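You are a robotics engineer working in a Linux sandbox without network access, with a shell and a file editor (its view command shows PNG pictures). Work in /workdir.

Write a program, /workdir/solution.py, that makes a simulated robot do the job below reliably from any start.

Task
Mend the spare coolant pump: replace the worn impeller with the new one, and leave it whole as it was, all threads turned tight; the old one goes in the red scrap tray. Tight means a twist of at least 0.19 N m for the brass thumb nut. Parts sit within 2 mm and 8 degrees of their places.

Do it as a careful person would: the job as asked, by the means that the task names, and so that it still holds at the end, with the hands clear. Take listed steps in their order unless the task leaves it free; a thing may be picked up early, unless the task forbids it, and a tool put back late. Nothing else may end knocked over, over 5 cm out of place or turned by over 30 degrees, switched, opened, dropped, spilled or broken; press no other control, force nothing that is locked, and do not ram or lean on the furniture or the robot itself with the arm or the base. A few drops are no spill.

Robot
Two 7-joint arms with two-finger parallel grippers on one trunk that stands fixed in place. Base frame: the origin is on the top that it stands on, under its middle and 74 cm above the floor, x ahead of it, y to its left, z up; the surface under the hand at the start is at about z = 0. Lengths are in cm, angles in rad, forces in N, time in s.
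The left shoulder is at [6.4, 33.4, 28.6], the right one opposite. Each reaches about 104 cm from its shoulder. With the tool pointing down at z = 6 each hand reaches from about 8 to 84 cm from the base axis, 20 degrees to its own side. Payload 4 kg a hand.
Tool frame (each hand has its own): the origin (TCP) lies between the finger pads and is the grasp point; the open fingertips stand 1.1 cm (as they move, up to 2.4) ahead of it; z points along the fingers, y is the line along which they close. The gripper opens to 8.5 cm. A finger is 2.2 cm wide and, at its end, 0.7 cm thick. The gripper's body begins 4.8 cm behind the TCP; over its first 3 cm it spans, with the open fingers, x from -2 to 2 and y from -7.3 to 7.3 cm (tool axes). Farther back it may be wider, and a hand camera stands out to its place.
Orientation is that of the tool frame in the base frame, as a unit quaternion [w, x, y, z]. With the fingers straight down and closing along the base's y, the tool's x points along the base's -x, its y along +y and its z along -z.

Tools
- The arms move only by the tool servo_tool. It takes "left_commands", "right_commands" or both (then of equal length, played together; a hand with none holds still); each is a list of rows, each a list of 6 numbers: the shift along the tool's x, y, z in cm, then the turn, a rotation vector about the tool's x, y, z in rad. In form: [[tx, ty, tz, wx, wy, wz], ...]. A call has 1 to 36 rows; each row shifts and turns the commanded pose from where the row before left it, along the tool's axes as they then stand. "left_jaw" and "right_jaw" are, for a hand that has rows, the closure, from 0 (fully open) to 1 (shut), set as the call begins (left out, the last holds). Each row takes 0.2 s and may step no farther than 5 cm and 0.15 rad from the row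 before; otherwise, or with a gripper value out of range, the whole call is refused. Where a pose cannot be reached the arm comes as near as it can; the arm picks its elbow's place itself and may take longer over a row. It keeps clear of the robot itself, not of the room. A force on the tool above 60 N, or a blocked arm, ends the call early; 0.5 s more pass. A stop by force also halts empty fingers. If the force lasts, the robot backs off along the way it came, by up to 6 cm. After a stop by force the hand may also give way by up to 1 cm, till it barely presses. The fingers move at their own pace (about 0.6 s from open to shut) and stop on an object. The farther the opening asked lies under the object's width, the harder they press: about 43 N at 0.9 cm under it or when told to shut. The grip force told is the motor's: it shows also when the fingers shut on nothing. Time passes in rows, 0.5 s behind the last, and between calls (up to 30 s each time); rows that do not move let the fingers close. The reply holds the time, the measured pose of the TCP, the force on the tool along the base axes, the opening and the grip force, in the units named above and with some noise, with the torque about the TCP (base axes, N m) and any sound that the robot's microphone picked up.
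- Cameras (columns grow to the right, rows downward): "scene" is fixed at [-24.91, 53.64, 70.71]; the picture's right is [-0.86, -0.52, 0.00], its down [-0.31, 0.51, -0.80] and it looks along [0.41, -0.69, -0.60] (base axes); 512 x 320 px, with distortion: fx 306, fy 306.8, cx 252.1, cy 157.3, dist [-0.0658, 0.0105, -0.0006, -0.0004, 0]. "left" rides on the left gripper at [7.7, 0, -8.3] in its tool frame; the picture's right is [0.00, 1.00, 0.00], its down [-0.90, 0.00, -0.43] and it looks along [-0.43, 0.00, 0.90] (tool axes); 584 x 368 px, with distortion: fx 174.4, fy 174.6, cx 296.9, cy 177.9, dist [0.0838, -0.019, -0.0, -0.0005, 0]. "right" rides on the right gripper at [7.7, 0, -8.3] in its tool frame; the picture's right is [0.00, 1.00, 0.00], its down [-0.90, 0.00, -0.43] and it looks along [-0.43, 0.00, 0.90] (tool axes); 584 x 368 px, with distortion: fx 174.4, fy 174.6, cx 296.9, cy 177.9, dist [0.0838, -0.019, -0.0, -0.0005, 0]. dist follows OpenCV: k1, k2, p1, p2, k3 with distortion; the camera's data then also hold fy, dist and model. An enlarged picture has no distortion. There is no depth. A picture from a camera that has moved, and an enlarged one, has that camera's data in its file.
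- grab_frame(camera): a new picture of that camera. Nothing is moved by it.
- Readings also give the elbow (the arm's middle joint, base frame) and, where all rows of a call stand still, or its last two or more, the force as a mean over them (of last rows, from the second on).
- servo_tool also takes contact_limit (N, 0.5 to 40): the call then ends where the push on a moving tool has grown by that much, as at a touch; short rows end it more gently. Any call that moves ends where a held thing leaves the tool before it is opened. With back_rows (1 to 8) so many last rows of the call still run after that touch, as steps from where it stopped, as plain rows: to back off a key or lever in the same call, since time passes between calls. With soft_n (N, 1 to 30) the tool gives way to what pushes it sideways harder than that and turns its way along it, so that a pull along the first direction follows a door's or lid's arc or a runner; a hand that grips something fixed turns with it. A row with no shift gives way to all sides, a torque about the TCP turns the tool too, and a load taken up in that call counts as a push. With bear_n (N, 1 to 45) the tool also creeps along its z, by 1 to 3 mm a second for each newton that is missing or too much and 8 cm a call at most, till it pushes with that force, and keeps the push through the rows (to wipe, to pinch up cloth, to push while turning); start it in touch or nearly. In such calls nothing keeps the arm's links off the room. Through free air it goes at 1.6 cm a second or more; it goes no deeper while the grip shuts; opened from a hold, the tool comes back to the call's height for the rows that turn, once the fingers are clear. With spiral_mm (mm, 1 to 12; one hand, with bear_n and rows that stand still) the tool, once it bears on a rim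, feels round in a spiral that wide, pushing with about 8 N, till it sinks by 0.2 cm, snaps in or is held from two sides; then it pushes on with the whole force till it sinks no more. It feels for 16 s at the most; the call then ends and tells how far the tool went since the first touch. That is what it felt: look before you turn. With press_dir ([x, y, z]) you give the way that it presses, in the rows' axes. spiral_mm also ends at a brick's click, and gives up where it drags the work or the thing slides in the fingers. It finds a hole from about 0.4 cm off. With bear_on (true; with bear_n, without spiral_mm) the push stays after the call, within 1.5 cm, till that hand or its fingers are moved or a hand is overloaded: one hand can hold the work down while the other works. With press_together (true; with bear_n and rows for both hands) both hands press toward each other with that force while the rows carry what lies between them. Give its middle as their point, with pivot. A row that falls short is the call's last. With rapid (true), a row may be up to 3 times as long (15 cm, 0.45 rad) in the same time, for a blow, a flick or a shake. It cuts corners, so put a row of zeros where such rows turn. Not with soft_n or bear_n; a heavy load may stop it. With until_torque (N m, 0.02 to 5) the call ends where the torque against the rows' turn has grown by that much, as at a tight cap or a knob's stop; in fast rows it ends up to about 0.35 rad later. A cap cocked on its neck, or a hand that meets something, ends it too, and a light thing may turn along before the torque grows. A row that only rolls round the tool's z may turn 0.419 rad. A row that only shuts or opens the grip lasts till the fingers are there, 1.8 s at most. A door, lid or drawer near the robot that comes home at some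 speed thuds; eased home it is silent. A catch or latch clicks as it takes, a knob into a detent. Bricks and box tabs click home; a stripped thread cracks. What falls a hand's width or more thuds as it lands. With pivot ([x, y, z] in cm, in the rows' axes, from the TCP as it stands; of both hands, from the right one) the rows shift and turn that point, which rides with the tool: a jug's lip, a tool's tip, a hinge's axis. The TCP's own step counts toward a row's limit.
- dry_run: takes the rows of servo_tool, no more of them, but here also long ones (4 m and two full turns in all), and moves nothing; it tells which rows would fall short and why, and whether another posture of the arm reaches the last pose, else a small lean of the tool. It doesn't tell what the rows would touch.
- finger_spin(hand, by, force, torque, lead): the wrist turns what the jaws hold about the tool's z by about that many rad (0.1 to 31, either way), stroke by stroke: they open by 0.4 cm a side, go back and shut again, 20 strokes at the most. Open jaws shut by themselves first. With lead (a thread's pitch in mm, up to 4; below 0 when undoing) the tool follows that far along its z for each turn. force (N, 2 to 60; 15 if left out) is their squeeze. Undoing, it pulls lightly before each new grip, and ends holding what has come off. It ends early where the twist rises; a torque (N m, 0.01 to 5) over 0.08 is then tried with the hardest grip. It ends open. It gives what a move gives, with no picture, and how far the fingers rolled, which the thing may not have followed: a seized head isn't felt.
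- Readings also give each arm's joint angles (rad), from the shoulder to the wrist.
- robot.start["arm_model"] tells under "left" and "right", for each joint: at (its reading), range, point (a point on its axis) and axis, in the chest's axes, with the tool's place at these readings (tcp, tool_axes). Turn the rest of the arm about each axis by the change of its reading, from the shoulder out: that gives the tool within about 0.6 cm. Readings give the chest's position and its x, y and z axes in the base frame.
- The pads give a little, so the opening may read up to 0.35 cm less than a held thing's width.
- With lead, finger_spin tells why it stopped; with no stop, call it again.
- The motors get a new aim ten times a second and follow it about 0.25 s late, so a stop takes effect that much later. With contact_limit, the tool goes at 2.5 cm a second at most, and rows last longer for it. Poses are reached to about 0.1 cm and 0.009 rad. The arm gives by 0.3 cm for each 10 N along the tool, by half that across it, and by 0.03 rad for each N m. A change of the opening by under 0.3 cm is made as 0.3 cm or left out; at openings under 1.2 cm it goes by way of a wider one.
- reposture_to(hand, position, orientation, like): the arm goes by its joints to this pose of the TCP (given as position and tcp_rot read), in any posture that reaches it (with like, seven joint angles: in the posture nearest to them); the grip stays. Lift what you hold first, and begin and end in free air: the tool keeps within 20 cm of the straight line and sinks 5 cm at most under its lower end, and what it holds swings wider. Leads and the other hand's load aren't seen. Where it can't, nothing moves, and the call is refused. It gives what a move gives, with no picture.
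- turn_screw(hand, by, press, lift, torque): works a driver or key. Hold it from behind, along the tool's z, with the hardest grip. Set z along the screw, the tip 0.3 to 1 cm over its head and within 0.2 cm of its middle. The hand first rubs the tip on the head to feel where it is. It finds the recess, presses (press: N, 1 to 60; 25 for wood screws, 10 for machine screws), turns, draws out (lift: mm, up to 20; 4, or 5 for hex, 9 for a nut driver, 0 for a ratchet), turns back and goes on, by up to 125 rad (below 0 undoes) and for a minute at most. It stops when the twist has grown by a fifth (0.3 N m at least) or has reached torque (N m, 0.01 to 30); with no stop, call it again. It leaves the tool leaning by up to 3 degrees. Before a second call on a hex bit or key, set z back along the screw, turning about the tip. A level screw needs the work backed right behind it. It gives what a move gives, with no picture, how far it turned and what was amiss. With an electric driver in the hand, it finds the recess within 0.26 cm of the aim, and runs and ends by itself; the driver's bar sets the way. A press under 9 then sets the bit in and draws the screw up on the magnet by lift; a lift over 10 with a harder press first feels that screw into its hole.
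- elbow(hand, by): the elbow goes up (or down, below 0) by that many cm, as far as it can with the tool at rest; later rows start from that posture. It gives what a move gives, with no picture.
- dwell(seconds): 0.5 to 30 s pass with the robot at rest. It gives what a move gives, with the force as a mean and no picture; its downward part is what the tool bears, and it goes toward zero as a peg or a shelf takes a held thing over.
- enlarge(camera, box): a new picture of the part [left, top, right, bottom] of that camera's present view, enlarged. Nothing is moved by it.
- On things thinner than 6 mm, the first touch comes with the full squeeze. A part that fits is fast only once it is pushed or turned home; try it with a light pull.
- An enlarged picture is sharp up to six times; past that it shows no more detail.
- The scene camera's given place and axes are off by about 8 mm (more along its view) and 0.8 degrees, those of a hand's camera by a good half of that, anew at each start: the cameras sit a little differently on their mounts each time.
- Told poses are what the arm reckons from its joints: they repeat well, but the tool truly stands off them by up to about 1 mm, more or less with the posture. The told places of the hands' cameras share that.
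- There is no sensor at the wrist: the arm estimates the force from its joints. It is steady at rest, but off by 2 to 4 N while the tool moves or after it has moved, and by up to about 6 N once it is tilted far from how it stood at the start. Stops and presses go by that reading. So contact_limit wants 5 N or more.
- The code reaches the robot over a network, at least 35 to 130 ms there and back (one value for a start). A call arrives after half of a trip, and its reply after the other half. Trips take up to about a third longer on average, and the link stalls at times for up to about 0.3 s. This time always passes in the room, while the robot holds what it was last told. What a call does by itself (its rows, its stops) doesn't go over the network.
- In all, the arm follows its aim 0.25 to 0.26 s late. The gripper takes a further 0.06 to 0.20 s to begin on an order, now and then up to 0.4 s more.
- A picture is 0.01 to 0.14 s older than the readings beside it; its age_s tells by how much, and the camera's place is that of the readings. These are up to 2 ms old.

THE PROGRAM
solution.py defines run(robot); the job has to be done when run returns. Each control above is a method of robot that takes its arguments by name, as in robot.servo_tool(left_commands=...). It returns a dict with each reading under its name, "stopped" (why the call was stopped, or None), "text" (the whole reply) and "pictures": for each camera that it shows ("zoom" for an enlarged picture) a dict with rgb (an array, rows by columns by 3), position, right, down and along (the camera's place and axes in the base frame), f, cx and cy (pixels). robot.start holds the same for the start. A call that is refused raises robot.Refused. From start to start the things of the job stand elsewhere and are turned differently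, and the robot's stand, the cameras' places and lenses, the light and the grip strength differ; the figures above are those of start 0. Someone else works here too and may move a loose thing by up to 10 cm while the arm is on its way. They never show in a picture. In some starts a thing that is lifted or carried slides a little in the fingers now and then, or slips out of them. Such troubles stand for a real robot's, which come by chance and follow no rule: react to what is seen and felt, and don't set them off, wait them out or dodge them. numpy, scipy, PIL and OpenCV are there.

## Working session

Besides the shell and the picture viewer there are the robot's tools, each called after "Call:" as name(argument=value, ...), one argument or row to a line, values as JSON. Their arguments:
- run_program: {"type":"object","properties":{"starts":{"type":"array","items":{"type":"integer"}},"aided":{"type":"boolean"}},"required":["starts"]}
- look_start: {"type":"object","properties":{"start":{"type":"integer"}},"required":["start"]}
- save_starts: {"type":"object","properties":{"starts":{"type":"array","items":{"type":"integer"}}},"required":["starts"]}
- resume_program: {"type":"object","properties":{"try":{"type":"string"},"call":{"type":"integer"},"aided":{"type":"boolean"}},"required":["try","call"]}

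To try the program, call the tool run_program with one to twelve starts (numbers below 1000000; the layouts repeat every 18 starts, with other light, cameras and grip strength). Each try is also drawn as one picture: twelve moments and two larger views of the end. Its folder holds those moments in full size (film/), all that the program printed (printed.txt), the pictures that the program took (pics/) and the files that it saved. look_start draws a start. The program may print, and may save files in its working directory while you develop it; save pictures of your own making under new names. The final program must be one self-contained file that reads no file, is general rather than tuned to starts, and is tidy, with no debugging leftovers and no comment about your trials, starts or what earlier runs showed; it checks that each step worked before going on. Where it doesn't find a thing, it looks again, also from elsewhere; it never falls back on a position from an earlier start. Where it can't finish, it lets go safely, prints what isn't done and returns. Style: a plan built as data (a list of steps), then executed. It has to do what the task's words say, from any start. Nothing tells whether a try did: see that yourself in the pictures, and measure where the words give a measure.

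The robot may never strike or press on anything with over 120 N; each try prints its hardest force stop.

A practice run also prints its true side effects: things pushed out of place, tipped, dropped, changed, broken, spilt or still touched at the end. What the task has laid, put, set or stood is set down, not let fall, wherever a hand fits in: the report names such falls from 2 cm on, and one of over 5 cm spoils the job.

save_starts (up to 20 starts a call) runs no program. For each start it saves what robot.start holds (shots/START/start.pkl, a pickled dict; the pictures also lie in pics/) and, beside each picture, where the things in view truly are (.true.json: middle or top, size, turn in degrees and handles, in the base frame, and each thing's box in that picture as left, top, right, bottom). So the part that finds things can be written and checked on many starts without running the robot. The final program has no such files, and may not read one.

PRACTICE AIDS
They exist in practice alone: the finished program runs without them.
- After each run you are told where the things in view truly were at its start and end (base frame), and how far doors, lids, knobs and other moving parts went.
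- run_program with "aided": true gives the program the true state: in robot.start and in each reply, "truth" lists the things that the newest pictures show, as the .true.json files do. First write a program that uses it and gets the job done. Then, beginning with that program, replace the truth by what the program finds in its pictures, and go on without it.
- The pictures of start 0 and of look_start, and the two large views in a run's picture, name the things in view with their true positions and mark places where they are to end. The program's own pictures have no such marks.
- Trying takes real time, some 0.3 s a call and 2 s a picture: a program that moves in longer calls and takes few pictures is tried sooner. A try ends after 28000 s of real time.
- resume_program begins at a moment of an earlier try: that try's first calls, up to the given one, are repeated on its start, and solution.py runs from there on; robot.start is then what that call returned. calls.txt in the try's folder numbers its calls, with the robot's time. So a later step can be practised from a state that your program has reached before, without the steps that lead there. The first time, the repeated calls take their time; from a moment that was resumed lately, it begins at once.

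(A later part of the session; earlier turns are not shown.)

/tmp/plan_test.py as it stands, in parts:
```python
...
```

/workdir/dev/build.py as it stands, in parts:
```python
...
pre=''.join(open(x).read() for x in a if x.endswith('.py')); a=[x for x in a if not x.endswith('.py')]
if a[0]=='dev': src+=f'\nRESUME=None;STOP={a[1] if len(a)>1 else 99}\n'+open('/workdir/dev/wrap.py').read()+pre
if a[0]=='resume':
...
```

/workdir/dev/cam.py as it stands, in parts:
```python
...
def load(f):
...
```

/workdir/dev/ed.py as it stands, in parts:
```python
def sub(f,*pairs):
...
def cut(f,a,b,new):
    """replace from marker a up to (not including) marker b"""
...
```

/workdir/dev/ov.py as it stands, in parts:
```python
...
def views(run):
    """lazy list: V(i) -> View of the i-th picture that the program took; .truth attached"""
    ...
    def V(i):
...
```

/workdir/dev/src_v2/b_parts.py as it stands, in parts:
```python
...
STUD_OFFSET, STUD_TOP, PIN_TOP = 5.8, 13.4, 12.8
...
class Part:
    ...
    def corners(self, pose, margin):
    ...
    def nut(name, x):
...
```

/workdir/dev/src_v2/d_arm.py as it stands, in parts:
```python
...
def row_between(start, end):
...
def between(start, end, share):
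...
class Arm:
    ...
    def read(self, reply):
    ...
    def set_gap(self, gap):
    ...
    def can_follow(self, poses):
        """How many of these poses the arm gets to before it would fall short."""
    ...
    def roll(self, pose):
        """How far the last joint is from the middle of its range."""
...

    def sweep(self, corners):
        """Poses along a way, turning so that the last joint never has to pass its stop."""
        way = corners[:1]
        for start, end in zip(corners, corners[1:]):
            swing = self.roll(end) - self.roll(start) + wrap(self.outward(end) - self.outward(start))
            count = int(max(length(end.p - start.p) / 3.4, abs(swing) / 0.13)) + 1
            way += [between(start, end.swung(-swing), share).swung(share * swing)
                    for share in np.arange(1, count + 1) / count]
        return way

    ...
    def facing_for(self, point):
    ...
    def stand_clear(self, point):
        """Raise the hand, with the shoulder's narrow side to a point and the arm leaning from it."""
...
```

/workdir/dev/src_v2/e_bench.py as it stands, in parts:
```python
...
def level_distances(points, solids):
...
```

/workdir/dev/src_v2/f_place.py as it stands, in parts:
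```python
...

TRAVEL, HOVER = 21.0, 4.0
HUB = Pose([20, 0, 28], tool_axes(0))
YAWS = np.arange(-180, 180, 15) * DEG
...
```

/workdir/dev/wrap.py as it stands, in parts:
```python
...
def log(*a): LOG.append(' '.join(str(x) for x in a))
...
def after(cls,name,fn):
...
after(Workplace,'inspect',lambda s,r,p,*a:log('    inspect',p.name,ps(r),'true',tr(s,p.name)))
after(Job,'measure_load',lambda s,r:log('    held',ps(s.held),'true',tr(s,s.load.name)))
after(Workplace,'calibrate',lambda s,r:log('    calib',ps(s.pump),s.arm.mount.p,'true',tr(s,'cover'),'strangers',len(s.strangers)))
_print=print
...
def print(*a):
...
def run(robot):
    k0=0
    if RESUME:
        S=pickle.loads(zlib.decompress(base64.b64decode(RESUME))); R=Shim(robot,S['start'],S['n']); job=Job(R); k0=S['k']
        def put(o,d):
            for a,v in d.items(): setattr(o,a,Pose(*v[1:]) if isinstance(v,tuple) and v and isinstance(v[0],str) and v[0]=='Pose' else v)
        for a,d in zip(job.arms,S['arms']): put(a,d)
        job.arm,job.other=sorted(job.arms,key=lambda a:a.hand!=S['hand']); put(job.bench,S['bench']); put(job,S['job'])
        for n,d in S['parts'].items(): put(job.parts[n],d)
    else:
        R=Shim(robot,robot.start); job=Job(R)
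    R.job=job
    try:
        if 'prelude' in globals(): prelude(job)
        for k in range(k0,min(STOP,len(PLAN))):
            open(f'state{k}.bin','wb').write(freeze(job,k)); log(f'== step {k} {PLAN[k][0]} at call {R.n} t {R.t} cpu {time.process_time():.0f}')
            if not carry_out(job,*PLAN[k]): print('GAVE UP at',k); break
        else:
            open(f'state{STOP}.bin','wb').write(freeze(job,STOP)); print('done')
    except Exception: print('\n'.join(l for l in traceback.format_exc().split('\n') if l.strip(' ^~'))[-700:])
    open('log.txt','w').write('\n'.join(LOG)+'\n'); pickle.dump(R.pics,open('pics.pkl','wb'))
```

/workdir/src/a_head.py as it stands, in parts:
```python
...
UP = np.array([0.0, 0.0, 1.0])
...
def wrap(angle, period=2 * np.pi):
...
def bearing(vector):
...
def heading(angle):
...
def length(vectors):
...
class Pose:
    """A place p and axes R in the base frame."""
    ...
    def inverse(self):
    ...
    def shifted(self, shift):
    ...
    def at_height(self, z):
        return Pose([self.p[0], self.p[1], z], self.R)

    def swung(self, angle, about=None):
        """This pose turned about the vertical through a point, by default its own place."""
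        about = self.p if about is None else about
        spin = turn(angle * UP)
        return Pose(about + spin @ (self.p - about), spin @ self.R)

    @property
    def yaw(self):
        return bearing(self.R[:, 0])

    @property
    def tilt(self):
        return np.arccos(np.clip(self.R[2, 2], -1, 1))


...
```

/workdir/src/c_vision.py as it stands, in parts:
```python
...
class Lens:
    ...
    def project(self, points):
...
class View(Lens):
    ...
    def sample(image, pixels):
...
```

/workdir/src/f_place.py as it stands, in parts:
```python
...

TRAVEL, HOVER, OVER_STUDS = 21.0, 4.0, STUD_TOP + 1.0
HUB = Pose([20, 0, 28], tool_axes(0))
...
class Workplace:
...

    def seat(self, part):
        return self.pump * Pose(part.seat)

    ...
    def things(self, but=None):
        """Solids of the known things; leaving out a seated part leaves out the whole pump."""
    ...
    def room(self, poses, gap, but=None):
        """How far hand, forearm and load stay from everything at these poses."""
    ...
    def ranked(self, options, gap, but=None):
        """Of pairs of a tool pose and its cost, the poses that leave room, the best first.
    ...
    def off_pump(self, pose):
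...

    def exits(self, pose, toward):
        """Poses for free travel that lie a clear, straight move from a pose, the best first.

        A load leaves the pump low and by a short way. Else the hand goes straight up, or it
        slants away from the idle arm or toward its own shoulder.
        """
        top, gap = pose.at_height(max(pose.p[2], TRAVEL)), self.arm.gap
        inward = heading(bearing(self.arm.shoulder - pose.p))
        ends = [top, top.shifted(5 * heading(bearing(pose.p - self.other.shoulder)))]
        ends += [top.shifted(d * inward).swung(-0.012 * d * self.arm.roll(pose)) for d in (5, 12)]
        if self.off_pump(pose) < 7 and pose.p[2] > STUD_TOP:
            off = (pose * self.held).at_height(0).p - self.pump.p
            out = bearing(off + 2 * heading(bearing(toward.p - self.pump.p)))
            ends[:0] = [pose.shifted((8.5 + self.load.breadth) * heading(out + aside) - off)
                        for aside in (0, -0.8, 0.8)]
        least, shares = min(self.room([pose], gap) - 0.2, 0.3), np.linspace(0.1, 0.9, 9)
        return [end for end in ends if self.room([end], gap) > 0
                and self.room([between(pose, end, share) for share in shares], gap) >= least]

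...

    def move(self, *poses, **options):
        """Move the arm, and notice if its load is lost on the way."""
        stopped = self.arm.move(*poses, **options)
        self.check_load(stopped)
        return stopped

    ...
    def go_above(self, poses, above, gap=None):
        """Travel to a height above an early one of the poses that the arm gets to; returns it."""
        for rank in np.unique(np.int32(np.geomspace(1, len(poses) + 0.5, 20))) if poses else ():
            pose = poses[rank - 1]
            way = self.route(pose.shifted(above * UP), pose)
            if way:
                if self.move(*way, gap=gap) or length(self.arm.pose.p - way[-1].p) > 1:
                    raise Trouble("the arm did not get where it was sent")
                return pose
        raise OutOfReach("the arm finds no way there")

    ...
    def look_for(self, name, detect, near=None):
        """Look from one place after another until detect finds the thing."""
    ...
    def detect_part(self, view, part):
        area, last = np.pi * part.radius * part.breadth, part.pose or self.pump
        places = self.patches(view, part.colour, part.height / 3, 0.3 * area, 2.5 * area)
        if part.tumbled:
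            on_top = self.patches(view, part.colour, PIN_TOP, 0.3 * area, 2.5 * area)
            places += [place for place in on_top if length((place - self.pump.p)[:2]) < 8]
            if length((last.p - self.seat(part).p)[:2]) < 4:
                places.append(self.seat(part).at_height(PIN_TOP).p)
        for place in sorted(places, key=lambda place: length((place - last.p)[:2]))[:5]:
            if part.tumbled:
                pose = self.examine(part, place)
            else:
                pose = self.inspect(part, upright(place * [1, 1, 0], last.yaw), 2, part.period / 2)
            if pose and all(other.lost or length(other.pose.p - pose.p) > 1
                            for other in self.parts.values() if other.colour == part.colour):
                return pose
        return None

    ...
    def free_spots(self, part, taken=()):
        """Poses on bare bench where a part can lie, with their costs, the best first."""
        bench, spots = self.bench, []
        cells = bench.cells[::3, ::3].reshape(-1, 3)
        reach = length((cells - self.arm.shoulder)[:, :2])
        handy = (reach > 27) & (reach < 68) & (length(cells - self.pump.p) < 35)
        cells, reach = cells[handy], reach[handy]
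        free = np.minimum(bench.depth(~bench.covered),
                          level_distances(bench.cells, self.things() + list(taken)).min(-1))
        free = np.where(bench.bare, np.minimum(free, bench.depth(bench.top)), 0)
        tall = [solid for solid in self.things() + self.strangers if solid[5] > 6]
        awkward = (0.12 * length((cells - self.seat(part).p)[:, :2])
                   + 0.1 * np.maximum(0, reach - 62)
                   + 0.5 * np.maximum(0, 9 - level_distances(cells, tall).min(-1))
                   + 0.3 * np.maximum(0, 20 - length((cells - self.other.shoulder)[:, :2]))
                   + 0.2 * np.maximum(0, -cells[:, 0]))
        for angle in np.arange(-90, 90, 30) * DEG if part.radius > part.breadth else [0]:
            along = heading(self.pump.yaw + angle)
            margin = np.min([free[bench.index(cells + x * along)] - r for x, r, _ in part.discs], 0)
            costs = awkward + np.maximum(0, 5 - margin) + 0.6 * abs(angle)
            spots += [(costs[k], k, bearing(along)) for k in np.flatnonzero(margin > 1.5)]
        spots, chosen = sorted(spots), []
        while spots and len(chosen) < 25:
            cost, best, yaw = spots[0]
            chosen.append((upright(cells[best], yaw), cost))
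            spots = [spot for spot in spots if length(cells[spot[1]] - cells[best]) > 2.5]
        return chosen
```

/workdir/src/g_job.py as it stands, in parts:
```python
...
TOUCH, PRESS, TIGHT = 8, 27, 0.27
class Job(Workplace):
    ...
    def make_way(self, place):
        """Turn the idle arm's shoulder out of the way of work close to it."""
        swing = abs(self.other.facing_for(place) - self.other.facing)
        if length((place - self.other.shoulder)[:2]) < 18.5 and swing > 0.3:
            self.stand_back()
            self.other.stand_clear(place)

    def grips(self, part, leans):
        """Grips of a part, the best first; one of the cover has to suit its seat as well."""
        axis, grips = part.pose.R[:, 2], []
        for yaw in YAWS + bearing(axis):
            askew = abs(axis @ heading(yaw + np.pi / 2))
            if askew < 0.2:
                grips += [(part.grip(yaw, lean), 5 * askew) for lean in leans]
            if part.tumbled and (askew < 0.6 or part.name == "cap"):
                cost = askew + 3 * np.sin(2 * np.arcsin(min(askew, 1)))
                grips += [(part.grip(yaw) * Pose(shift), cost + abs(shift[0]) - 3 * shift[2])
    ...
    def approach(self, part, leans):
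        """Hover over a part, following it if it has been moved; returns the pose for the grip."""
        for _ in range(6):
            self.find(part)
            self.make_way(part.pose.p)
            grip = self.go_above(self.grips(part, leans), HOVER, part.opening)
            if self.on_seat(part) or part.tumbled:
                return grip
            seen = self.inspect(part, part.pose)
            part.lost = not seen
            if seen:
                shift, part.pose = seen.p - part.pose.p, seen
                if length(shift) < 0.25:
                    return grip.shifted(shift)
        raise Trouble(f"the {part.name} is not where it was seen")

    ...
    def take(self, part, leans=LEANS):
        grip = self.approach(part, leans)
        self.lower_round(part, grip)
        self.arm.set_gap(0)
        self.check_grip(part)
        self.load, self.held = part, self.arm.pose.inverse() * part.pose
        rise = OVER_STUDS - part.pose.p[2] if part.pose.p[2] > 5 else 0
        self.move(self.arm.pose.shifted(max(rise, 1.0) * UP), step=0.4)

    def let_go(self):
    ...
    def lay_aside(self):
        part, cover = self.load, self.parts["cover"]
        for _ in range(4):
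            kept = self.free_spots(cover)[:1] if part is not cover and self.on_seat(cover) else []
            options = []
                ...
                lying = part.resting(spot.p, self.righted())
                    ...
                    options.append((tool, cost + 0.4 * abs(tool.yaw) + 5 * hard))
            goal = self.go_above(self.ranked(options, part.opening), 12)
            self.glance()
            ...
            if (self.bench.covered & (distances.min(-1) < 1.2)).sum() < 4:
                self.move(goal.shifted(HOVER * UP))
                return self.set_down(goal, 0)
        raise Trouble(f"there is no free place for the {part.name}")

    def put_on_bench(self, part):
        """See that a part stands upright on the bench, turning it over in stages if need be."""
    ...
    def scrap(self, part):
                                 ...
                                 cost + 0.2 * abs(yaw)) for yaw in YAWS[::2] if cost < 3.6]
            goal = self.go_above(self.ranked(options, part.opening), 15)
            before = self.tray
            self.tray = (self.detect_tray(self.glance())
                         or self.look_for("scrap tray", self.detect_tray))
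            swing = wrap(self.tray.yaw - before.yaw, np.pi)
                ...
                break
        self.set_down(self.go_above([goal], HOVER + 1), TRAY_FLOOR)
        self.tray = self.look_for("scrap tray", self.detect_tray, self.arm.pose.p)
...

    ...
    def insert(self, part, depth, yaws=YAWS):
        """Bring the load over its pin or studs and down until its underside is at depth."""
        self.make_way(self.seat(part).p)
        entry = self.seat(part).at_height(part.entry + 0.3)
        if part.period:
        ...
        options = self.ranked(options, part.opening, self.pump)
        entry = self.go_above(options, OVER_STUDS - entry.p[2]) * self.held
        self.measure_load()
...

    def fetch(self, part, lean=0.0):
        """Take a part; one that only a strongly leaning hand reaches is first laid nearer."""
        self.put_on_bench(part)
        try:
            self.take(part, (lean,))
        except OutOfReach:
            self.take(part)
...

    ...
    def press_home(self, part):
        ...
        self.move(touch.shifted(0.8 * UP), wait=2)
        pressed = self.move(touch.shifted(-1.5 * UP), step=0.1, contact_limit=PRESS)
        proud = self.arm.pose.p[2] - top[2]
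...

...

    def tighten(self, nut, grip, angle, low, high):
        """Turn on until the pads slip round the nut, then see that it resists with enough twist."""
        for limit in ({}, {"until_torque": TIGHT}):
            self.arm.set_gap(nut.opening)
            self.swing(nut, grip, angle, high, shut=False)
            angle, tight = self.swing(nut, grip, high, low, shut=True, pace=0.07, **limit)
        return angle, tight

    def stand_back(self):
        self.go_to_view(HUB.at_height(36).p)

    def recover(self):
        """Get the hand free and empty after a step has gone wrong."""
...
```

View /tmp/m.png

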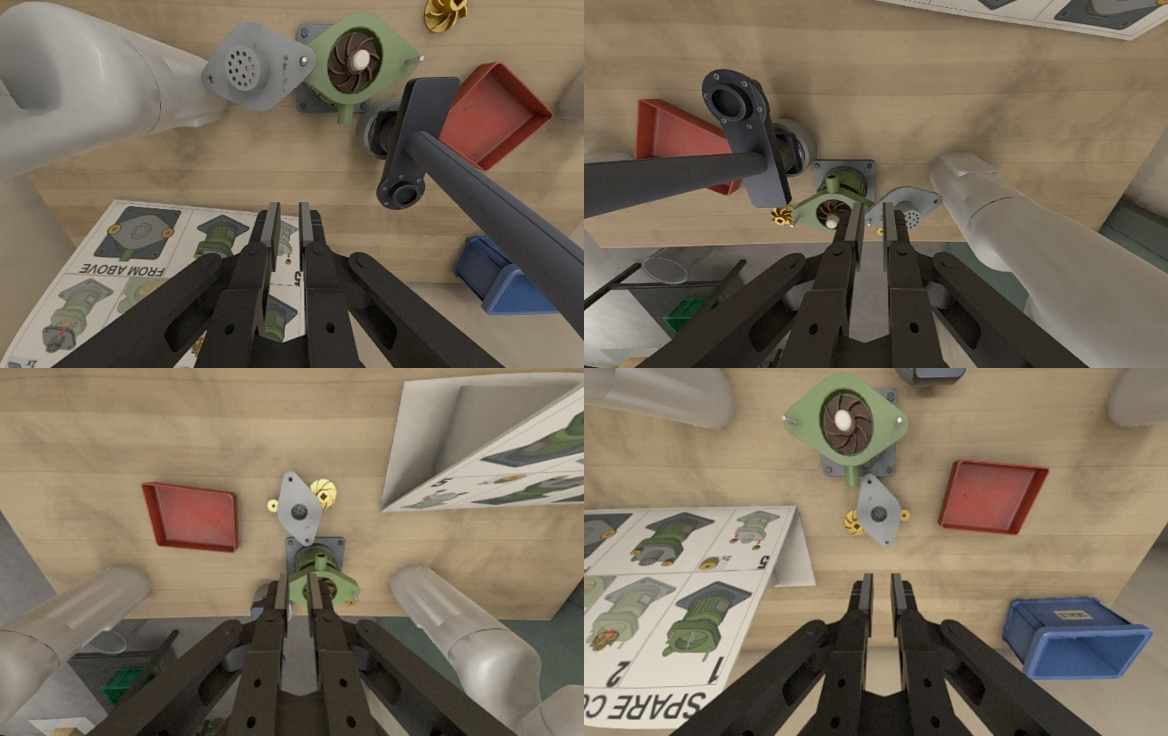

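```bash
cd /workdir && python3 - <<'E'
exec(open('/workdir/dev/ed.py').read())
cut('f_place.py','    def exits(self, pose, toward):','    def move(self, *poses, **options):','''    def carried_at(self, pose, height):
        """A pose, raised until the load is at least this high."""
        lowest = self.load.corners(pose * self.held, 0)[:, 2].min()
        return pose.shifted(max(0, height - lowest) * UP)

    def exits(self, pose, toward):
        """Poses for free travel that lie a clear, straight move from a pose, the best first.

        A load is kept low and leaves the pump by a short way. Else the hand goes straight up,
        or it slants away from the idle arm or toward its own shoulder.
        """
        ends, gap = [], self.arm.gap
        if self.off_pump(pose) < 7 and pose.p[2] > STUD_TOP:
            off = (pose * self.held).at_height(0).p - self.pump.p
            out = bearing(off + 2 * heading(bearing(toward.p - self.pump.p)))
            ends = [pose.shifted((8 + self.load.breadth) * heading(out + aside) - off)
                    for aside in (0, -0.5, 0.5)]
        elif self.load:
            ends = [self.carried_at(pose, height) for height in (OVER_PARTS, OVER_STUDS)]
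        top = pose.at_height(max(pose.p[2], TRAVEL))
        inward = heading(bearing(self.arm.shoulder - pose.p))
        ends += [top, top.shifted(5 * heading(bearing(pose.p - self.other.shoulder)))]
        ends += [top.shifted(d * inward).swung(-0.012 * d * self.arm.roll(pose)) for d in (5, 12)]
        least, shares = min(self.room([pose], gap) - 0.2, 0.3), np.linspace(0.1, 0.9, 9)
        return [end for end in ends if self.room([end], gap) > 0
                and self.room([between(pose, end, share) for share in shares], gap) >= least]

    def detours(self, start, end):
        """Lists of corners that a way between two poses in free air may take."""
        hub = HUB.at_height(max(start.p[2], end.p[2], HUB.p[2]))
        detours = [[], [Pose(start.p, end.R)], [Pose(end.p, start.R)], [hub],
                   [Pose(hub.p, start.R), Pose(hub.p, end.R)],
                   [start.at_height(36), end.at_height(36)]]
        if self.load:
            middle = between(start, end, 0.5).p
            detours += [[Pose(self.pump.p + 13 * heading(side) + middle[2] * UP, axes)]
                        for side in (bearing(middle - self.pump.p), 0) for axes in (start.R, end.R)]
        return detours

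    def is_clear(self, way):
        """Whether a way keeps its distance from everything and takes no load over the pump."""
        ends = [way[0], way[-1]]
        least = np.clip(self.room(ends, self.arm.gap) - 0.2, 0, 1.0 if self.load else 1.5)
        return (min(map(self.off_pump, way)) >= min(9, *map(self.off_pump, ends)) - 1
                and self.room(way, self.arm.gap) >= least)

    def route(self, goal, then):
        """A short, clear way to a goal that the arm can follow, and on to the pose then."""
        here, options, blocked = self.arm.pose, [], set()
        if length((here.p - goal.p)[:2]) < 1.5 and length(row_between(here, goal)[3:]) < 0.2:
            return [goal] if self.arm.can_follow([goal, then]) == 2 else None
        for (i, start), (j, end) in product(enumerate(self.exits(here, goal)),
                                            enumerate(self.exits(goal, here))):
            for vias in self.detours(start, end):
                legs = np.diff([pose.p for pose in (here, start, *vias, end, goal)], axis=0)
                options.append((length(legs).sum() + 5 * (i + j) + len(vias), start, vias, end))
        for _, start, vias, end in sorted(options, key=lambda option: option[0]):
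            way = self.arm.sweep([start, *vias, end])[:-1] + [end]
            if blocked.isdisjoint(way) and self.is_clear(way):
                checks = [*way[:-1:len(way) // 30 + 1], end, goal, then]
                count = self.arm.can_follow(checks)
                if count == len(checks):
                    return way + [goal]
                blocked.add(checks[count])
                if len(blocked) > 9 or blocked & {goal, then}:
                    break
        return None

''')
sub('f_place.py','TRAVEL, HOVER, OVER_STUDS = 21.0, 4.0, STUD_TOP + 1.0','TRAVEL, HOVER = 21.0, 4.0\nOVER_PARTS, OVER_STUDS = 4.8, STUD_TOP + 1.0',
'''                if self.move(*way, gap=gap) or length(self.arm.pose.p - way[-1].p) > 1:
''','''                stopped = self.move(*way, gap=gap, step=2.5 if self.load else 3.5)
                if stopped or length(self.arm.pose.p - way[-1].p) > 1:
''','if length((place - self.pump.p)[:2]) < 8]','''
                       if length((place - self.pump.p)[:2]) < 7 + part.radius]''','for place in on_top \n','for place in on_top\n',
'''        awkward = (0.12 * length((cells - self.seat(part).p)[:, :2])
''','''        seat = self.seat(part).at_height(0).p
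        lines = seat + np.linspace(0, 1, 20)[:, None, None] * (cells - seat)
        over_things = sum((level_distances(lines, solids).min(-1) < part.breadth + 0.5).mean(0)
                          for solids in (self.things(), tall))
        awkward = ((0.15 + 0.2 * over_things) * length(cells - seat)
''')
sub('d_arm.py','def sweep(self, corners):','def sweep(self, corners, step):','length(end.p - start.p) / 3.4','length(end.p - start.p) / step')
sub('f_place.py','self.arm.sweep([start, *vias, end])[:-1]','self.arm.sweep([start, *vias, end], self.pace)[:-1]','step=2.5 if self.load else 3.5','step=self.pace',
'''    def seat(self, part):
''','''    @property
    def pace(self):
        return 2.2 if self.load else 3.4

    def seat(self, part):
''')
sub('g_job.py','''            self.other.stand_clear(place)
''','''            self.other.stand_clear(place)

    def hover(self, poses, above, gap=None):
        """Go above one of the poses, having the idle arm make way if need be."""
        try:
            return self.go_above(poses, above, gap)
        except OutOfReach:
            if not (poses and self.make_way(poses[0].p)):
                raise
            return self.go_above(poses, above, gap)
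''','''        """Turn the idle arm's shoulder out of the way of work close to it."""
        swing = abs(self.other.facing_for(place) - self.other.facing)
        if length((place - self.other.shoulder)[:2]) < 18.5 and swing > 0.3:
            self.stand_back()
            self.other.stand_clear(place)
''','''        """Turn the idle arm's shoulder out of the way of work near it; returns whether it had to."""
        swing = abs(self.other.facing_for(place) - self.other.facing)
        needed = length((place - self.other.shoulder)[:2]) < 18.5 and swing > 0.3
        if needed:
            self.stand_back()
            self.other.stand_clear(place)
        return needed
''','''            self.make_way(part.pose.p)
            grip = self.go_above(self.grips''','''            grip = self.hover(self.grips''',
'''        rise = OVER_STUDS - part.pose.p[2] if part.pose.p[2] > 5 else 0
        self.move(self.arm.pose.shifted(max(rise, 1.0) * UP), step=0.4)
''','''        height = OVER_STUDS if part.pose.p[2] > 5 else 0
        self.move(self.carried_at(self.arm.pose.shifted(UP), height), step=0.4)
''','''        self.make_way(self.seat(part).p)
        entry =''','''        entry =''','entry = self.go_above(options, OVER','entry = self.hover(options, OVER',
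'''        self.put_on_bench(part)
        try:
''','''        self.put_on_bench(part)
        self.make_way(self.seat(part).p)
        try:
''','goal = self.go_above(self.ranked(options, part.opening), 12)','goal = self.go_above(self.ranked(options, part.opening), OVER_PARTS)',
'''                self.move(goal.shifted(HOVER * UP))
''','','goal = self.go_above(self.ranked(options, part.opening), 15)','goal = self.go_above(self.ranked(options, part.opening), OVER_PARTS + 1)',
'''or self.look_for("scrap tray", self.detect_tray))''','''or self.look_for("scrap tray", self.detect_tray, before.p))''',
'self.go_above([goal], HOVER + 1)','self.go_above([goal], OVER_PARTS)','touch.shifted(-1.5 * UP)','touch.shifted(-2.2 * UP)')
cut('g_job.py','    def tighten(','    def stand_back','''    def tighten(self, nut, grip, angle, low, high):
        """Turn until the pads slip round the nut; it is tight if it stops each other try at once."""
        limit = {"until_torque": TIGHT}
        for options in (limit, {}, limit, limit):
            self.arm.set_gap(nut.opening)
            self.swing(nut, grip, angle, high, shut=False)
            angle, stopped = self.swing(nut, grip, high, low, shut=True, pace=0.07, **options)
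            if options and not (stopped and high - angle < 0.5):
                return angle, False
        return angle, True

''')
E
cat > /tmp/a.py <<'E'
exec(open('/workdir/dev/ov.py').read())
for run in sorted(glob.glob('/workdir/runs/03[23]_start*')):
    run=run.split('/')[-1]
    try: V=views(run); v=V(0)
    except Exception: continue
    c=[t for t in v.truth if t['name']=='pump cover']
    if not c: continue
    c=np.array(c[0]['centre'])*[1,1,0]
    g=lambda P:np.median(v.sample(np.float32(v.rgb[...,1]),v.project(c+np.array(P,float))))
    w=g([[12,y,0] for y in range(-20,20,2)])
    print(run,'wood %.0f cover %.2f plate %.2f'%(w,g([[3,0,11.7],[2.5,2,11.7],[2.5,-2,11.7],[1,3.5,11.7],[1,-3.5,11.7]])/w,g([[6,y,.8] for y in range(-4,5)])/w),end=' | ')
E
python3 /tmp/a.py; python3 /tmp/plan_test.py | head -10
```

```text
032_start1 wood 134 cover 1.04 plate 0.68 | 032_start10 wood 117 cover 1.04 plate 0.70 | 032_start12 wood 130 cover 0.95 plate 0.64 | 032_start14 wood 114 cover 1.19 plate 0.76 | 032_start15 wood 115 cover 1.01 plate 0.65 | 032_start16 wood 129 cover 1.20 plate 0.94 | 032_start17 wood 120 cover 1.21 plate 0.75 | 032_start3 wood 109 cover 0.89 plate 0.42 | 032_start6 wood 143 cover 0.96 plate 0.67 | 032_start8 wood 133 cover 0.87 plate 0.49 | 033_start21 wood 130 cover 0.90 plate 0.72 | 033_start23 wood 136 cover 0.89 plate 0.45 | 033_start24 wood 126 cover 1.02 plate 0.66 | 033_start25 wood 104 cover 1.08 plate 0.58 | 033_start27 wood 124 cover 0.84 plate 0.54 | 033_start28 wood 136 cover 0.95 plate 0.67 | 033_start32 wood 115 cover 1.26 plate 0.73 | 033_start33 wood 113 cover 1.13 plate 0.72 | 033_start34 wood 157 cover 1.13 plate 0.70 | 033_start35 wood 133 cover 1.15 plate 0.79 | 033_start36 wood 131 cover 0.87 plate 0.52 | 033_start66 wood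 113 cover 1.13 plate 0.78 | 0 [45.64 -5.57 36.46] [45.64 -5.57 36.46] 27 [22. -4. 42.] 0 0.1s
1 [37.54  1.35 30.06] [37.54  1.35 30.06] 27 [22.  4. 42.] 0 0.1s
2 [37.56 -1.29 30.03] [37.56 -1.29 30.03] 27 [22.  4. 42.] 0 0.1s
3 [45.94 -2.66 40.86] [45.94 -2.66 40.86] 27 [22. -4. 42.] 0 0.1s
4 [53.92 -6.64 30.01] [44.673  1.008 30.01 ] 24 [22. -4. 42.] 0 0.1s
5 [45.42 -7.06 41.95] [41.912 -3.497 41.95 ] 26 [22. -4. 42.] 0 0.1s
6 [37.29  5.   30.03] [37.29  5.   30.03] 27 [22.  4. 42.] 0 0.1s
7 [37.56 -2.61 29.96] [37.56 -2.61 29.96] 27 [22.  4. 42.] 0 0.1s
8 [45.96 -1.08 36.09] [45.96 -1.08 36.09] 27 [22. -4. 42.] 0 0.1s
9 [54.32 -1.07 30.06] [44.513  5.845 30.06 ] 24 [22. -4. 42.] 0 0.1s
```

```bash
cd /workdir && python3 - <<'E'
s=open('dev/wrap.py').read()
s=s.replace("    except Exception: print(","    except RuntimeError as e: _print('DEV STOP',e)\n    except Exception: print(")
s=s.replace("after(Job,'measure_load'","""def _route(s,r,g,t):
    if r and s.load:
        P=np.array([s.pump.inverse()((p*s.held).p) for p in [s.arm.pose,*r]]); d=np.diff(P,axis=0); keep=length(d)>.05; d=d[keep]; P=np.vstack([P[:1],P[1:][keep]]); u=d/length(d)[:,None]
        c=[0]+[k+1 for k in range(len(u)-1) if u[k]@u[k+1]<.995]+[len(P)-1]
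        log('    carry',s.load.name,'%.0f'%length(d).sum(),*['(%.0f,%.0f,%.0f)'%tuple(P[k]) for k in c],'rows',len(r))
after(Workplace,'route',_route)
after(Job,'measure_load'""",1)
open('dev/wrap.py','w').write(s)
E
python3 dev/build.py dev
```

```text
(no output)
```

Call:
run_program(
  starts=[24,66,27,33,25,21,37,38,40,44,47,49],
  aided=true,
)

```text
start 24: the program ran to its end; ended at 864 s after 426 calls; force stops 0; side effects: none; picture: runs/036_start24/film.png
truly, at the start (base frame, cm): new impeller middle [19.4, 39.4, 1.3], turned -81.0 degrees; pump cover middle [8.8, 10.0, 12.7], turned 90.0 degrees; brass thumb nut middle [8.8, 4.2, 12.5], turned 90.0 degrees; brass thumb nut middle [8.8, 15.8, 12.5], turned 90.0 degrees; red scrap tray top [6.4, -15.1, 0.4], turned 101.0 degrees
truly, at the end (base frame, cm): new impeller middle [8.8, 10.0, 10.6], turned 0.0 degrees; pump cover middle [8.8, 10.1, 12.7], turned 90.0 degrees; brass thumb nut middle [8.8, 4.2, 12.4], turned 4.0 degrees; brass thumb nut middle [8.8, 15.8, 12.4], turned -176.0 degrees; worn impeller middle [6.7, -14.9, 1.7], turned 148.0 degrees; red scrap tray top [6.4, -15.1, 0.4], turned 101.0 degrees; red scrap tray middle [6.4, -15.1, 1.5], turned 101.0 degrees
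unscrew the far nut: the far nut slipped out of the fingers
put on the cover: the cover does not go down
done

start 66: the program ran to its end; ended at 996 s after 455 calls; force stops 0; side effects: none; picture: runs/036_start66/film.png
truly, at the start (base frame, cm): new impeller middle [23.4, 55.1, 1.3], turned 110.0 degrees; pump cover middle [13.8, 20.0, 12.7], turned 90.0 degrees; brass thumb nut middle [13.8, 14.2, 12.5], turned 90.0 degrees; brass thumb nut middle [13.8, 25.8, 12.5], turned 90.0 degrees; red scrap tray top [18.7, -5.3, 0.4], turned 61.0 degrees
truly, at the end (base frame, cm): new impeller middle [13.8, 20.0, 10.6], turned -90.0 degrees; pump cover middle [13.8, 20.0, 12.7], turned 90.0 degrees; brass thumb nut middle [13.8, 14.2, 12.4], turned 17.0 degrees; brass thumb nut middle [13.8, 25.8, 12.4], turned 128.0 degrees; worn impeller middle [18.8, -4.5, 1.7], turned 90.0 degrees; red scrap tray top [18.7, -5.3, 0.4], turned 61.0 degrees; red scrap tray middle [18.7, -5.3, 1.5], turned 61.0 degrees
done

start 27: the program ran to its end; ended at 920 s after 445 calls; force stops 0; side effects: none; picture: runs/036_start27/film.png
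truly, at the start (base frame, cm): new impeller middle [7.5, -23.2, 1.3], turned 144.0 degrees; pump cover middle [11.2, -10.0, 12.7], turned -90.0 degrees; brass thumb nut middle [11.2, -4.2, 12.5], turned -90.0 degrees; brass thumb nut middle [11.2, -15.8, 12.5], turned -90.0 degrees; red scrap tray top [17.6, 15.3, 0.4], turned -111.0 degrees; leaflet middle [30.8, -41.3, 13.3], turned -99.0 degrees
truly, at the end (base frame, cm): new impeller middle [11.2, -10.0, 10.6], turned 90.0 degrees; pump cover middle [11.3, -10.0, 12.7], turned 90.0 degrees; white shaft cap middle [11.2, -10.0, 12.6], turned -90.0 degrees; brass thumb nut middle [11.2, -4.2, 12.4], turned -25.0 degrees; brass thumb nut middle [11.2, -15.8, 12.4], turned 21.0 degrees; worn impeller middle [18.8, 15.3, 1.7], turned -125.0 degrees; red scrap tray top [17.6, 15.3, 0.4], turned -111.0 degrees; red scrap tray middle [17.6, 15.3, 1.5], turned -111.0 degrees
unscrew the far nut: the far nut slipped out of the fingers
lift off the cover: the cover slipped out of the fingers
fit the new impeller: the new impeller slipped out of the fingers
done

start 33: the program ran to its end; ended at 897 s after 420 calls; force stops 0; side effects: none; picture: runs/036_start33/film.png
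truly, at the start (base frame, cm): new impeller middle [22.6, 28.1, 1.3], turned 41.0 degrees; pump cover middle [13.8, 15.0, 12.7], turned 90.0 degrees; brass thumb nut middle [13.8, 9.2, 12.5], turned 90.0 degrees; brass thumb nut middle [13.8, 20.8, 12.5], turned 90.0 degrees; red scrap tray top [17.1, -10.3, 0.4], turned 112.0 degrees
truly, at the end (base frame, cm): new impeller middle [13.8, 15.0, 10.6], turned 90.0 degrees; pump cover middle [13.8, 15.1, 12.7], turned -90.0 degrees; brass thumb nut middle [13.8, 9.2, 12.4], turned 14.0 degrees; brass thumb nut middle [13.8, 20.8, 12.4], turned 57.0 degrees; worn impeller middle [17.2, -9.6, 1.7], turned 90.0 degrees; red scrap tray top [17.1, -10.3, 0.4], turned 112.0 degrees; red scrap tray middle [17.1, -10.3, 1.5], turned 112.0 degrees
lift off the cover: the arm did not get where it was sent
lift off the cover: the cover slipped out of the fingers
done

start 25: the program ran to its end; ended at 803 s after 372 calls; force stops 0; side effects: none; picture: runs/036_start25/film.png
truly, at the start (base frame, cm): new impeller middle [16.5, -4.8, 1.3], turned -36.0 degrees; pump cover middle [8.8, 10.0, 12.7], turned 90.0 degrees; brass thumb nut middle [8.8, 4.2, 12.5], turned 90.0 degrees; brass thumb nut middle [8.8, 15.8, 12.5], turned 90.0 degrees; red scrap tray top [1.0, -16.2, 0.4], turned 59.0 degrees
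truly, at the end (base frame, cm): new impeller middle [8.8, 10.0, 10.6], turned 90.0 degrees; pump cover middle [8.8, 10.0, 12.7], turned 90.0 degrees; brass thumb nut middle [8.8, 4.2, 12.4], turned 14.0 degrees; brass thumb nut middle [8.8, 15.8, 12.4], turned -9.0 degrees; worn impeller middle [0.8, -14.9, 1.7], turned -118.0 degrees; red scrap tray top [1.0, -16.2, 0.4], turned 59.0 degrees; red scrap tray middle [1.0, -16.2, 1.5], turned 59.0 degrees
fit the new impeller: the new impeller has shifted in the fingers
done

start 21: the program ran to its end; ended at 814 s after 387 calls; force stops 0; side effects: none; picture: runs/036_start21/film.png
truly, at the start (base frame, cm): new impeller middle [25.8, -10.8, 1.3], turned 50.0 degrees; pump cover middle [11.2, -10.0, 12.7], turned -90.0 degrees; brass thumb nut middle [11.2, -4.2, 12.5], turned -90.0 degrees; brass thumb nut middle [11.2, -15.8, 12.5], turned -90.0 degrees; red scrap tray top [21.3, 13.5, 0.4], turned -96.0 degrees; leaflet middle [32.9, -43.3, 13.3], turned -88.0 degrees; small blue bin middle [52.2, 36.0, 5.0], turned -86.0 degrees
truly, at the end (base frame, cm): new impeller middle [11.2, -10.0, 10.6], turned 90.0 degrees; pump cover middle [11.2, -10.1, 12.7], turned -90.0 degrees; white shaft cap middle [11.2, -10.0, 12.6], turned -90.0 degrees; brass thumb nut middle [11.2, -4.2, 12.4], turned -3.0 degrees; brass thumb nut middle [11.2, -15.8, 12.4], turned -6.0 degrees; worn impeller middle [21.7, 13.7, 1.7], turned -86.0 degrees; red scrap tray top [21.3, 13.5, 0.4], turned -96.0 degrees; red scrap tray middle [21.3, 13.5, 1.5], turned -96.0 degrees
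fit the new impeller: the new impeller slipped out of the fingers
done

start 37: the program ran to its end; ended at 880 s after 407 calls; force stops 0; side effects: none; picture: runs/036_start37/film.png
truly, at the start (base frame, cm): new impeller middle [2.1, 21.5, 1.3], turned 20.0 degrees; pump cover middle [13.8, 15.0, 12.7], turned 90.0 degrees; brass thumb nut middle [13.8, 9.2, 12.5], turned 90.0 degrees; brass thumb nut middle [13.8, 20.8, 12.5], turned 90.0 degrees; red scrap tray top [11.3, -17.0, 0.4], turned 120.0 degrees
truly, at the end (base frame, cm): pump cover middle [13.8, 15.1, 12.7], turned 90.0 degrees; brass thumb nut middle [13.8, 9.2, 12.4], turned 17.0 degrees; brass thumb nut middle [13.8, 20.8, 12.4], turned 56.0 degrees; worn impeller middle [11.6, -16.6, 1.7], turned 150.0 degrees; red scrap tray top [11.3, -17.0, 0.4], turned 120.0 degrees; red scrap tray middle [11.3, -17.0, 1.5], turned 120.0 degrees
fit the new impeller: the new impeller is not on its seat
fit the new impeller: the fingers did not close on the new impeller
done

start 38: the program ran to its end; ended at 824 s after 370 calls; force stops 0; side effects: none; picture: runs/036_start38/film.png
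truly, at the start (base frame, cm): new impeller middle [17.1, 23.7, 1.3], turned -57.0 degrees; pump cover middle [13.8, 5.0, 12.7], turned 90.0 degrees; brass thumb nut middle [13.8, -0.8, 12.5], turned 90.0 degrees; brass thumb nut middle [13.8, 10.8, 12.5], turned 90.0 degrees; red scrap tray top [6.5, -16.7, 0.4], turned 55.0 degrees
truly, at the end (base frame, cm): new impeller middle [13.8, 5.0, 10.6], turned -90.0 degrees; pump cover middle [13.7, 5.0, 12.7], turned 90.0 degrees; brass thumb nut middle [13.8, -0.8, 12.4], turned -2.0 degrees; brass thumb nut middle [13.8, 10.8, 12.4], turned 15.0 degrees; worn impeller middle [6.6, -16.1, 1.7], turned 163.0 degrees; red scrap tray top [6.5, -16.7, 0.4], turned 55.0 degrees; red scrap tray middle [6.5, -16.7, 1.5], turned 55.0 degrees
put the worn impeller in the scrap tray: the worn impeller slipped out of the fingers
done

start 40: the program ran to its end; ended at 739 s after 344 calls; force stops 0; side effects: none; picture: runs/036_start40/film.png
truly, at the start (base frame, cm): new impeller middle [15.7, -26.3, 1.3], turned 104.0 degrees; pump cover middle [11.2, -10.0, 12.7], turned -90.0 degrees; brass thumb nut middle [11.2, -4.2, 12.5], turned -90.0 degrees; brass thumb nut middle [11.2, -15.8, 12.5], turned -90.0 degrees; red scrap tray top [24.3, 10.6, 0.4], turned -114.0 degrees; leaflet middle [42.0, -31.5, 13.3], turned -110.0 degrees
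truly, at the end (base frame, cm): new impeller middle [11.2, -10.0, 10.6], turned 89.0 degrees; pump cover middle [11.2, -10.0, 12.7], turned -90.0 degrees; brass thumb nut middle [11.2, -4.2, 12.4], turned -4.0 degrees; brass thumb nut middle [11.2, -15.8, 12.4], turned -23.0 degrees; worn impeller middle [23.9, 10.4, 1.7], turned -90.0 degrees; red scrap tray top [24.3, 10.6, 0.4], turned -114.0 degrees; red scrap tray middle [24.3, 10.6, 1.5], turned -114.0 degrees
done

start 44: the program ran to its end; ended at 746 s after 350 calls; force stops 0; side effects: none; picture: runs/036_start44/film.png
truly, at the start (base frame, cm): new impeller middle [20.1, -30.5, 1.3], turned 54.0 degrees; pump cover middle [11.2, -10.0, 12.7], turned -90.0 degrees; brass thumb nut middle [11.2, -4.2, 12.5], turned -90.0 degrees; brass thumb nut middle [11.2, -15.8, 12.5], turned -90.0 degrees; red scrap tray top [7.5, 16.4, 0.4], turned -74.0 degrees; leaflet middle [50.1, -21.3, 13.3], turned -88.0 degrees
truly, at the end (base frame, cm): new impeller middle [11.2, -10.0, 10.6], turned 0.0 degrees; pump cover middle [11.1, -10.0, 12.7], turned -90.0 degrees; white shaft cap middle [11.2, -10.0, 12.6], turned -90.0 degrees; brass thumb nut middle [11.2, -4.2, 12.4], turned -38.0 degrees; brass thumb nut middle [11.2, -15.8, 12.4], turned -5.0 degrees; worn impeller middle [7.8, 16.3, 1.7], turned -151.0 degrees; red scrap tray top [7.5, 16.4, 0.4], turned -74.0 degrees; red scrap tray middle [7.5, 16.4, 1.5], turned -74.0 degrees
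done

start 47: the program ran to its end; ended at 810 s after 362 calls; force stops 0; side effects: none; picture: runs/036_start47/film.png
truly, at the start (base frame, cm): new impeller middle [20.8, 19.9, 1.3], turned -108.0 degrees; pump cover middle [13.8, 5.0, 12.7], turned 90.0 degrees; brass thumb nut middle [13.8, -0.8, 12.5], turned 90.0 degrees; brass thumb nut middle [13.8, 10.8, 12.5], turned 90.0 degrees; red scrap tray top [11.4, -13.2, 0.4], turned 92.0 degrees
truly, at the end (base frame, cm): new impeller middle [13.8, 5.0, 10.6], turned -90.0 degrees; pump cover middle [13.8, 5.1, 12.7], turned 90.0 degrees; brass thumb nut middle [13.8, -0.8, 12.4], turned 6.0 degrees; brass thumb nut middle [13.8, 10.8, 12.4], turned 0.0 degrees; worn impeller middle [11.9, -12.7, 1.7], turned 150.0 degrees; red scrap tray top [11.4, -13.2, 0.4], turned 92.0 degrees; red scrap tray middle [11.4, -13.2, 1.5], turned 92.0 degrees
done

start 49: the program ran to its end; ended at 789 s after 378 calls; force stops 0; side effects: none; picture: runs/036_start49/film.png
truly, at the start (base frame, cm): new impeller middle [22.9, 29.9, 1.3], turned 145.0 degrees; pump cover middle [13.8, 15.0, 12.7], turned 90.0 degrees; brass thumb nut middle [13.8, 9.2, 12.5], turned 90.0 degrees; brass thumb nut middle [13.8, 20.8, 12.5], turned 90.0 degrees; red scrap tray top [13.7, -11.6, 0.4], turned 88.0 degrees; red scrap tray middle [13.7, -11.6, 1.5], turned 88.0 degrees
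truly, at the end (base frame, cm): new impeller middle [13.8, 15.0, 10.6], turned 180.0 degrees; pump cover middle [13.8, 15.0, 12.7], turned 90.0 degrees; brass thumb nut middle [13.8, 9.2, 12.4], turned 28.0 degrees; brass thumb nut middle [13.8, 20.8, 12.4], turned 62.0 degrees; worn impeller middle [14.2, -11.2, 1.7], turned 90.0 degrees; red scrap tray top [13.7, -11.6, 0.4], turned 88.0 degrees; red scrap tray middle [13.7, -11.6, 1.5], turned 88.0 degrees
put on the cover: the cover has shifted in the fingers
done
```

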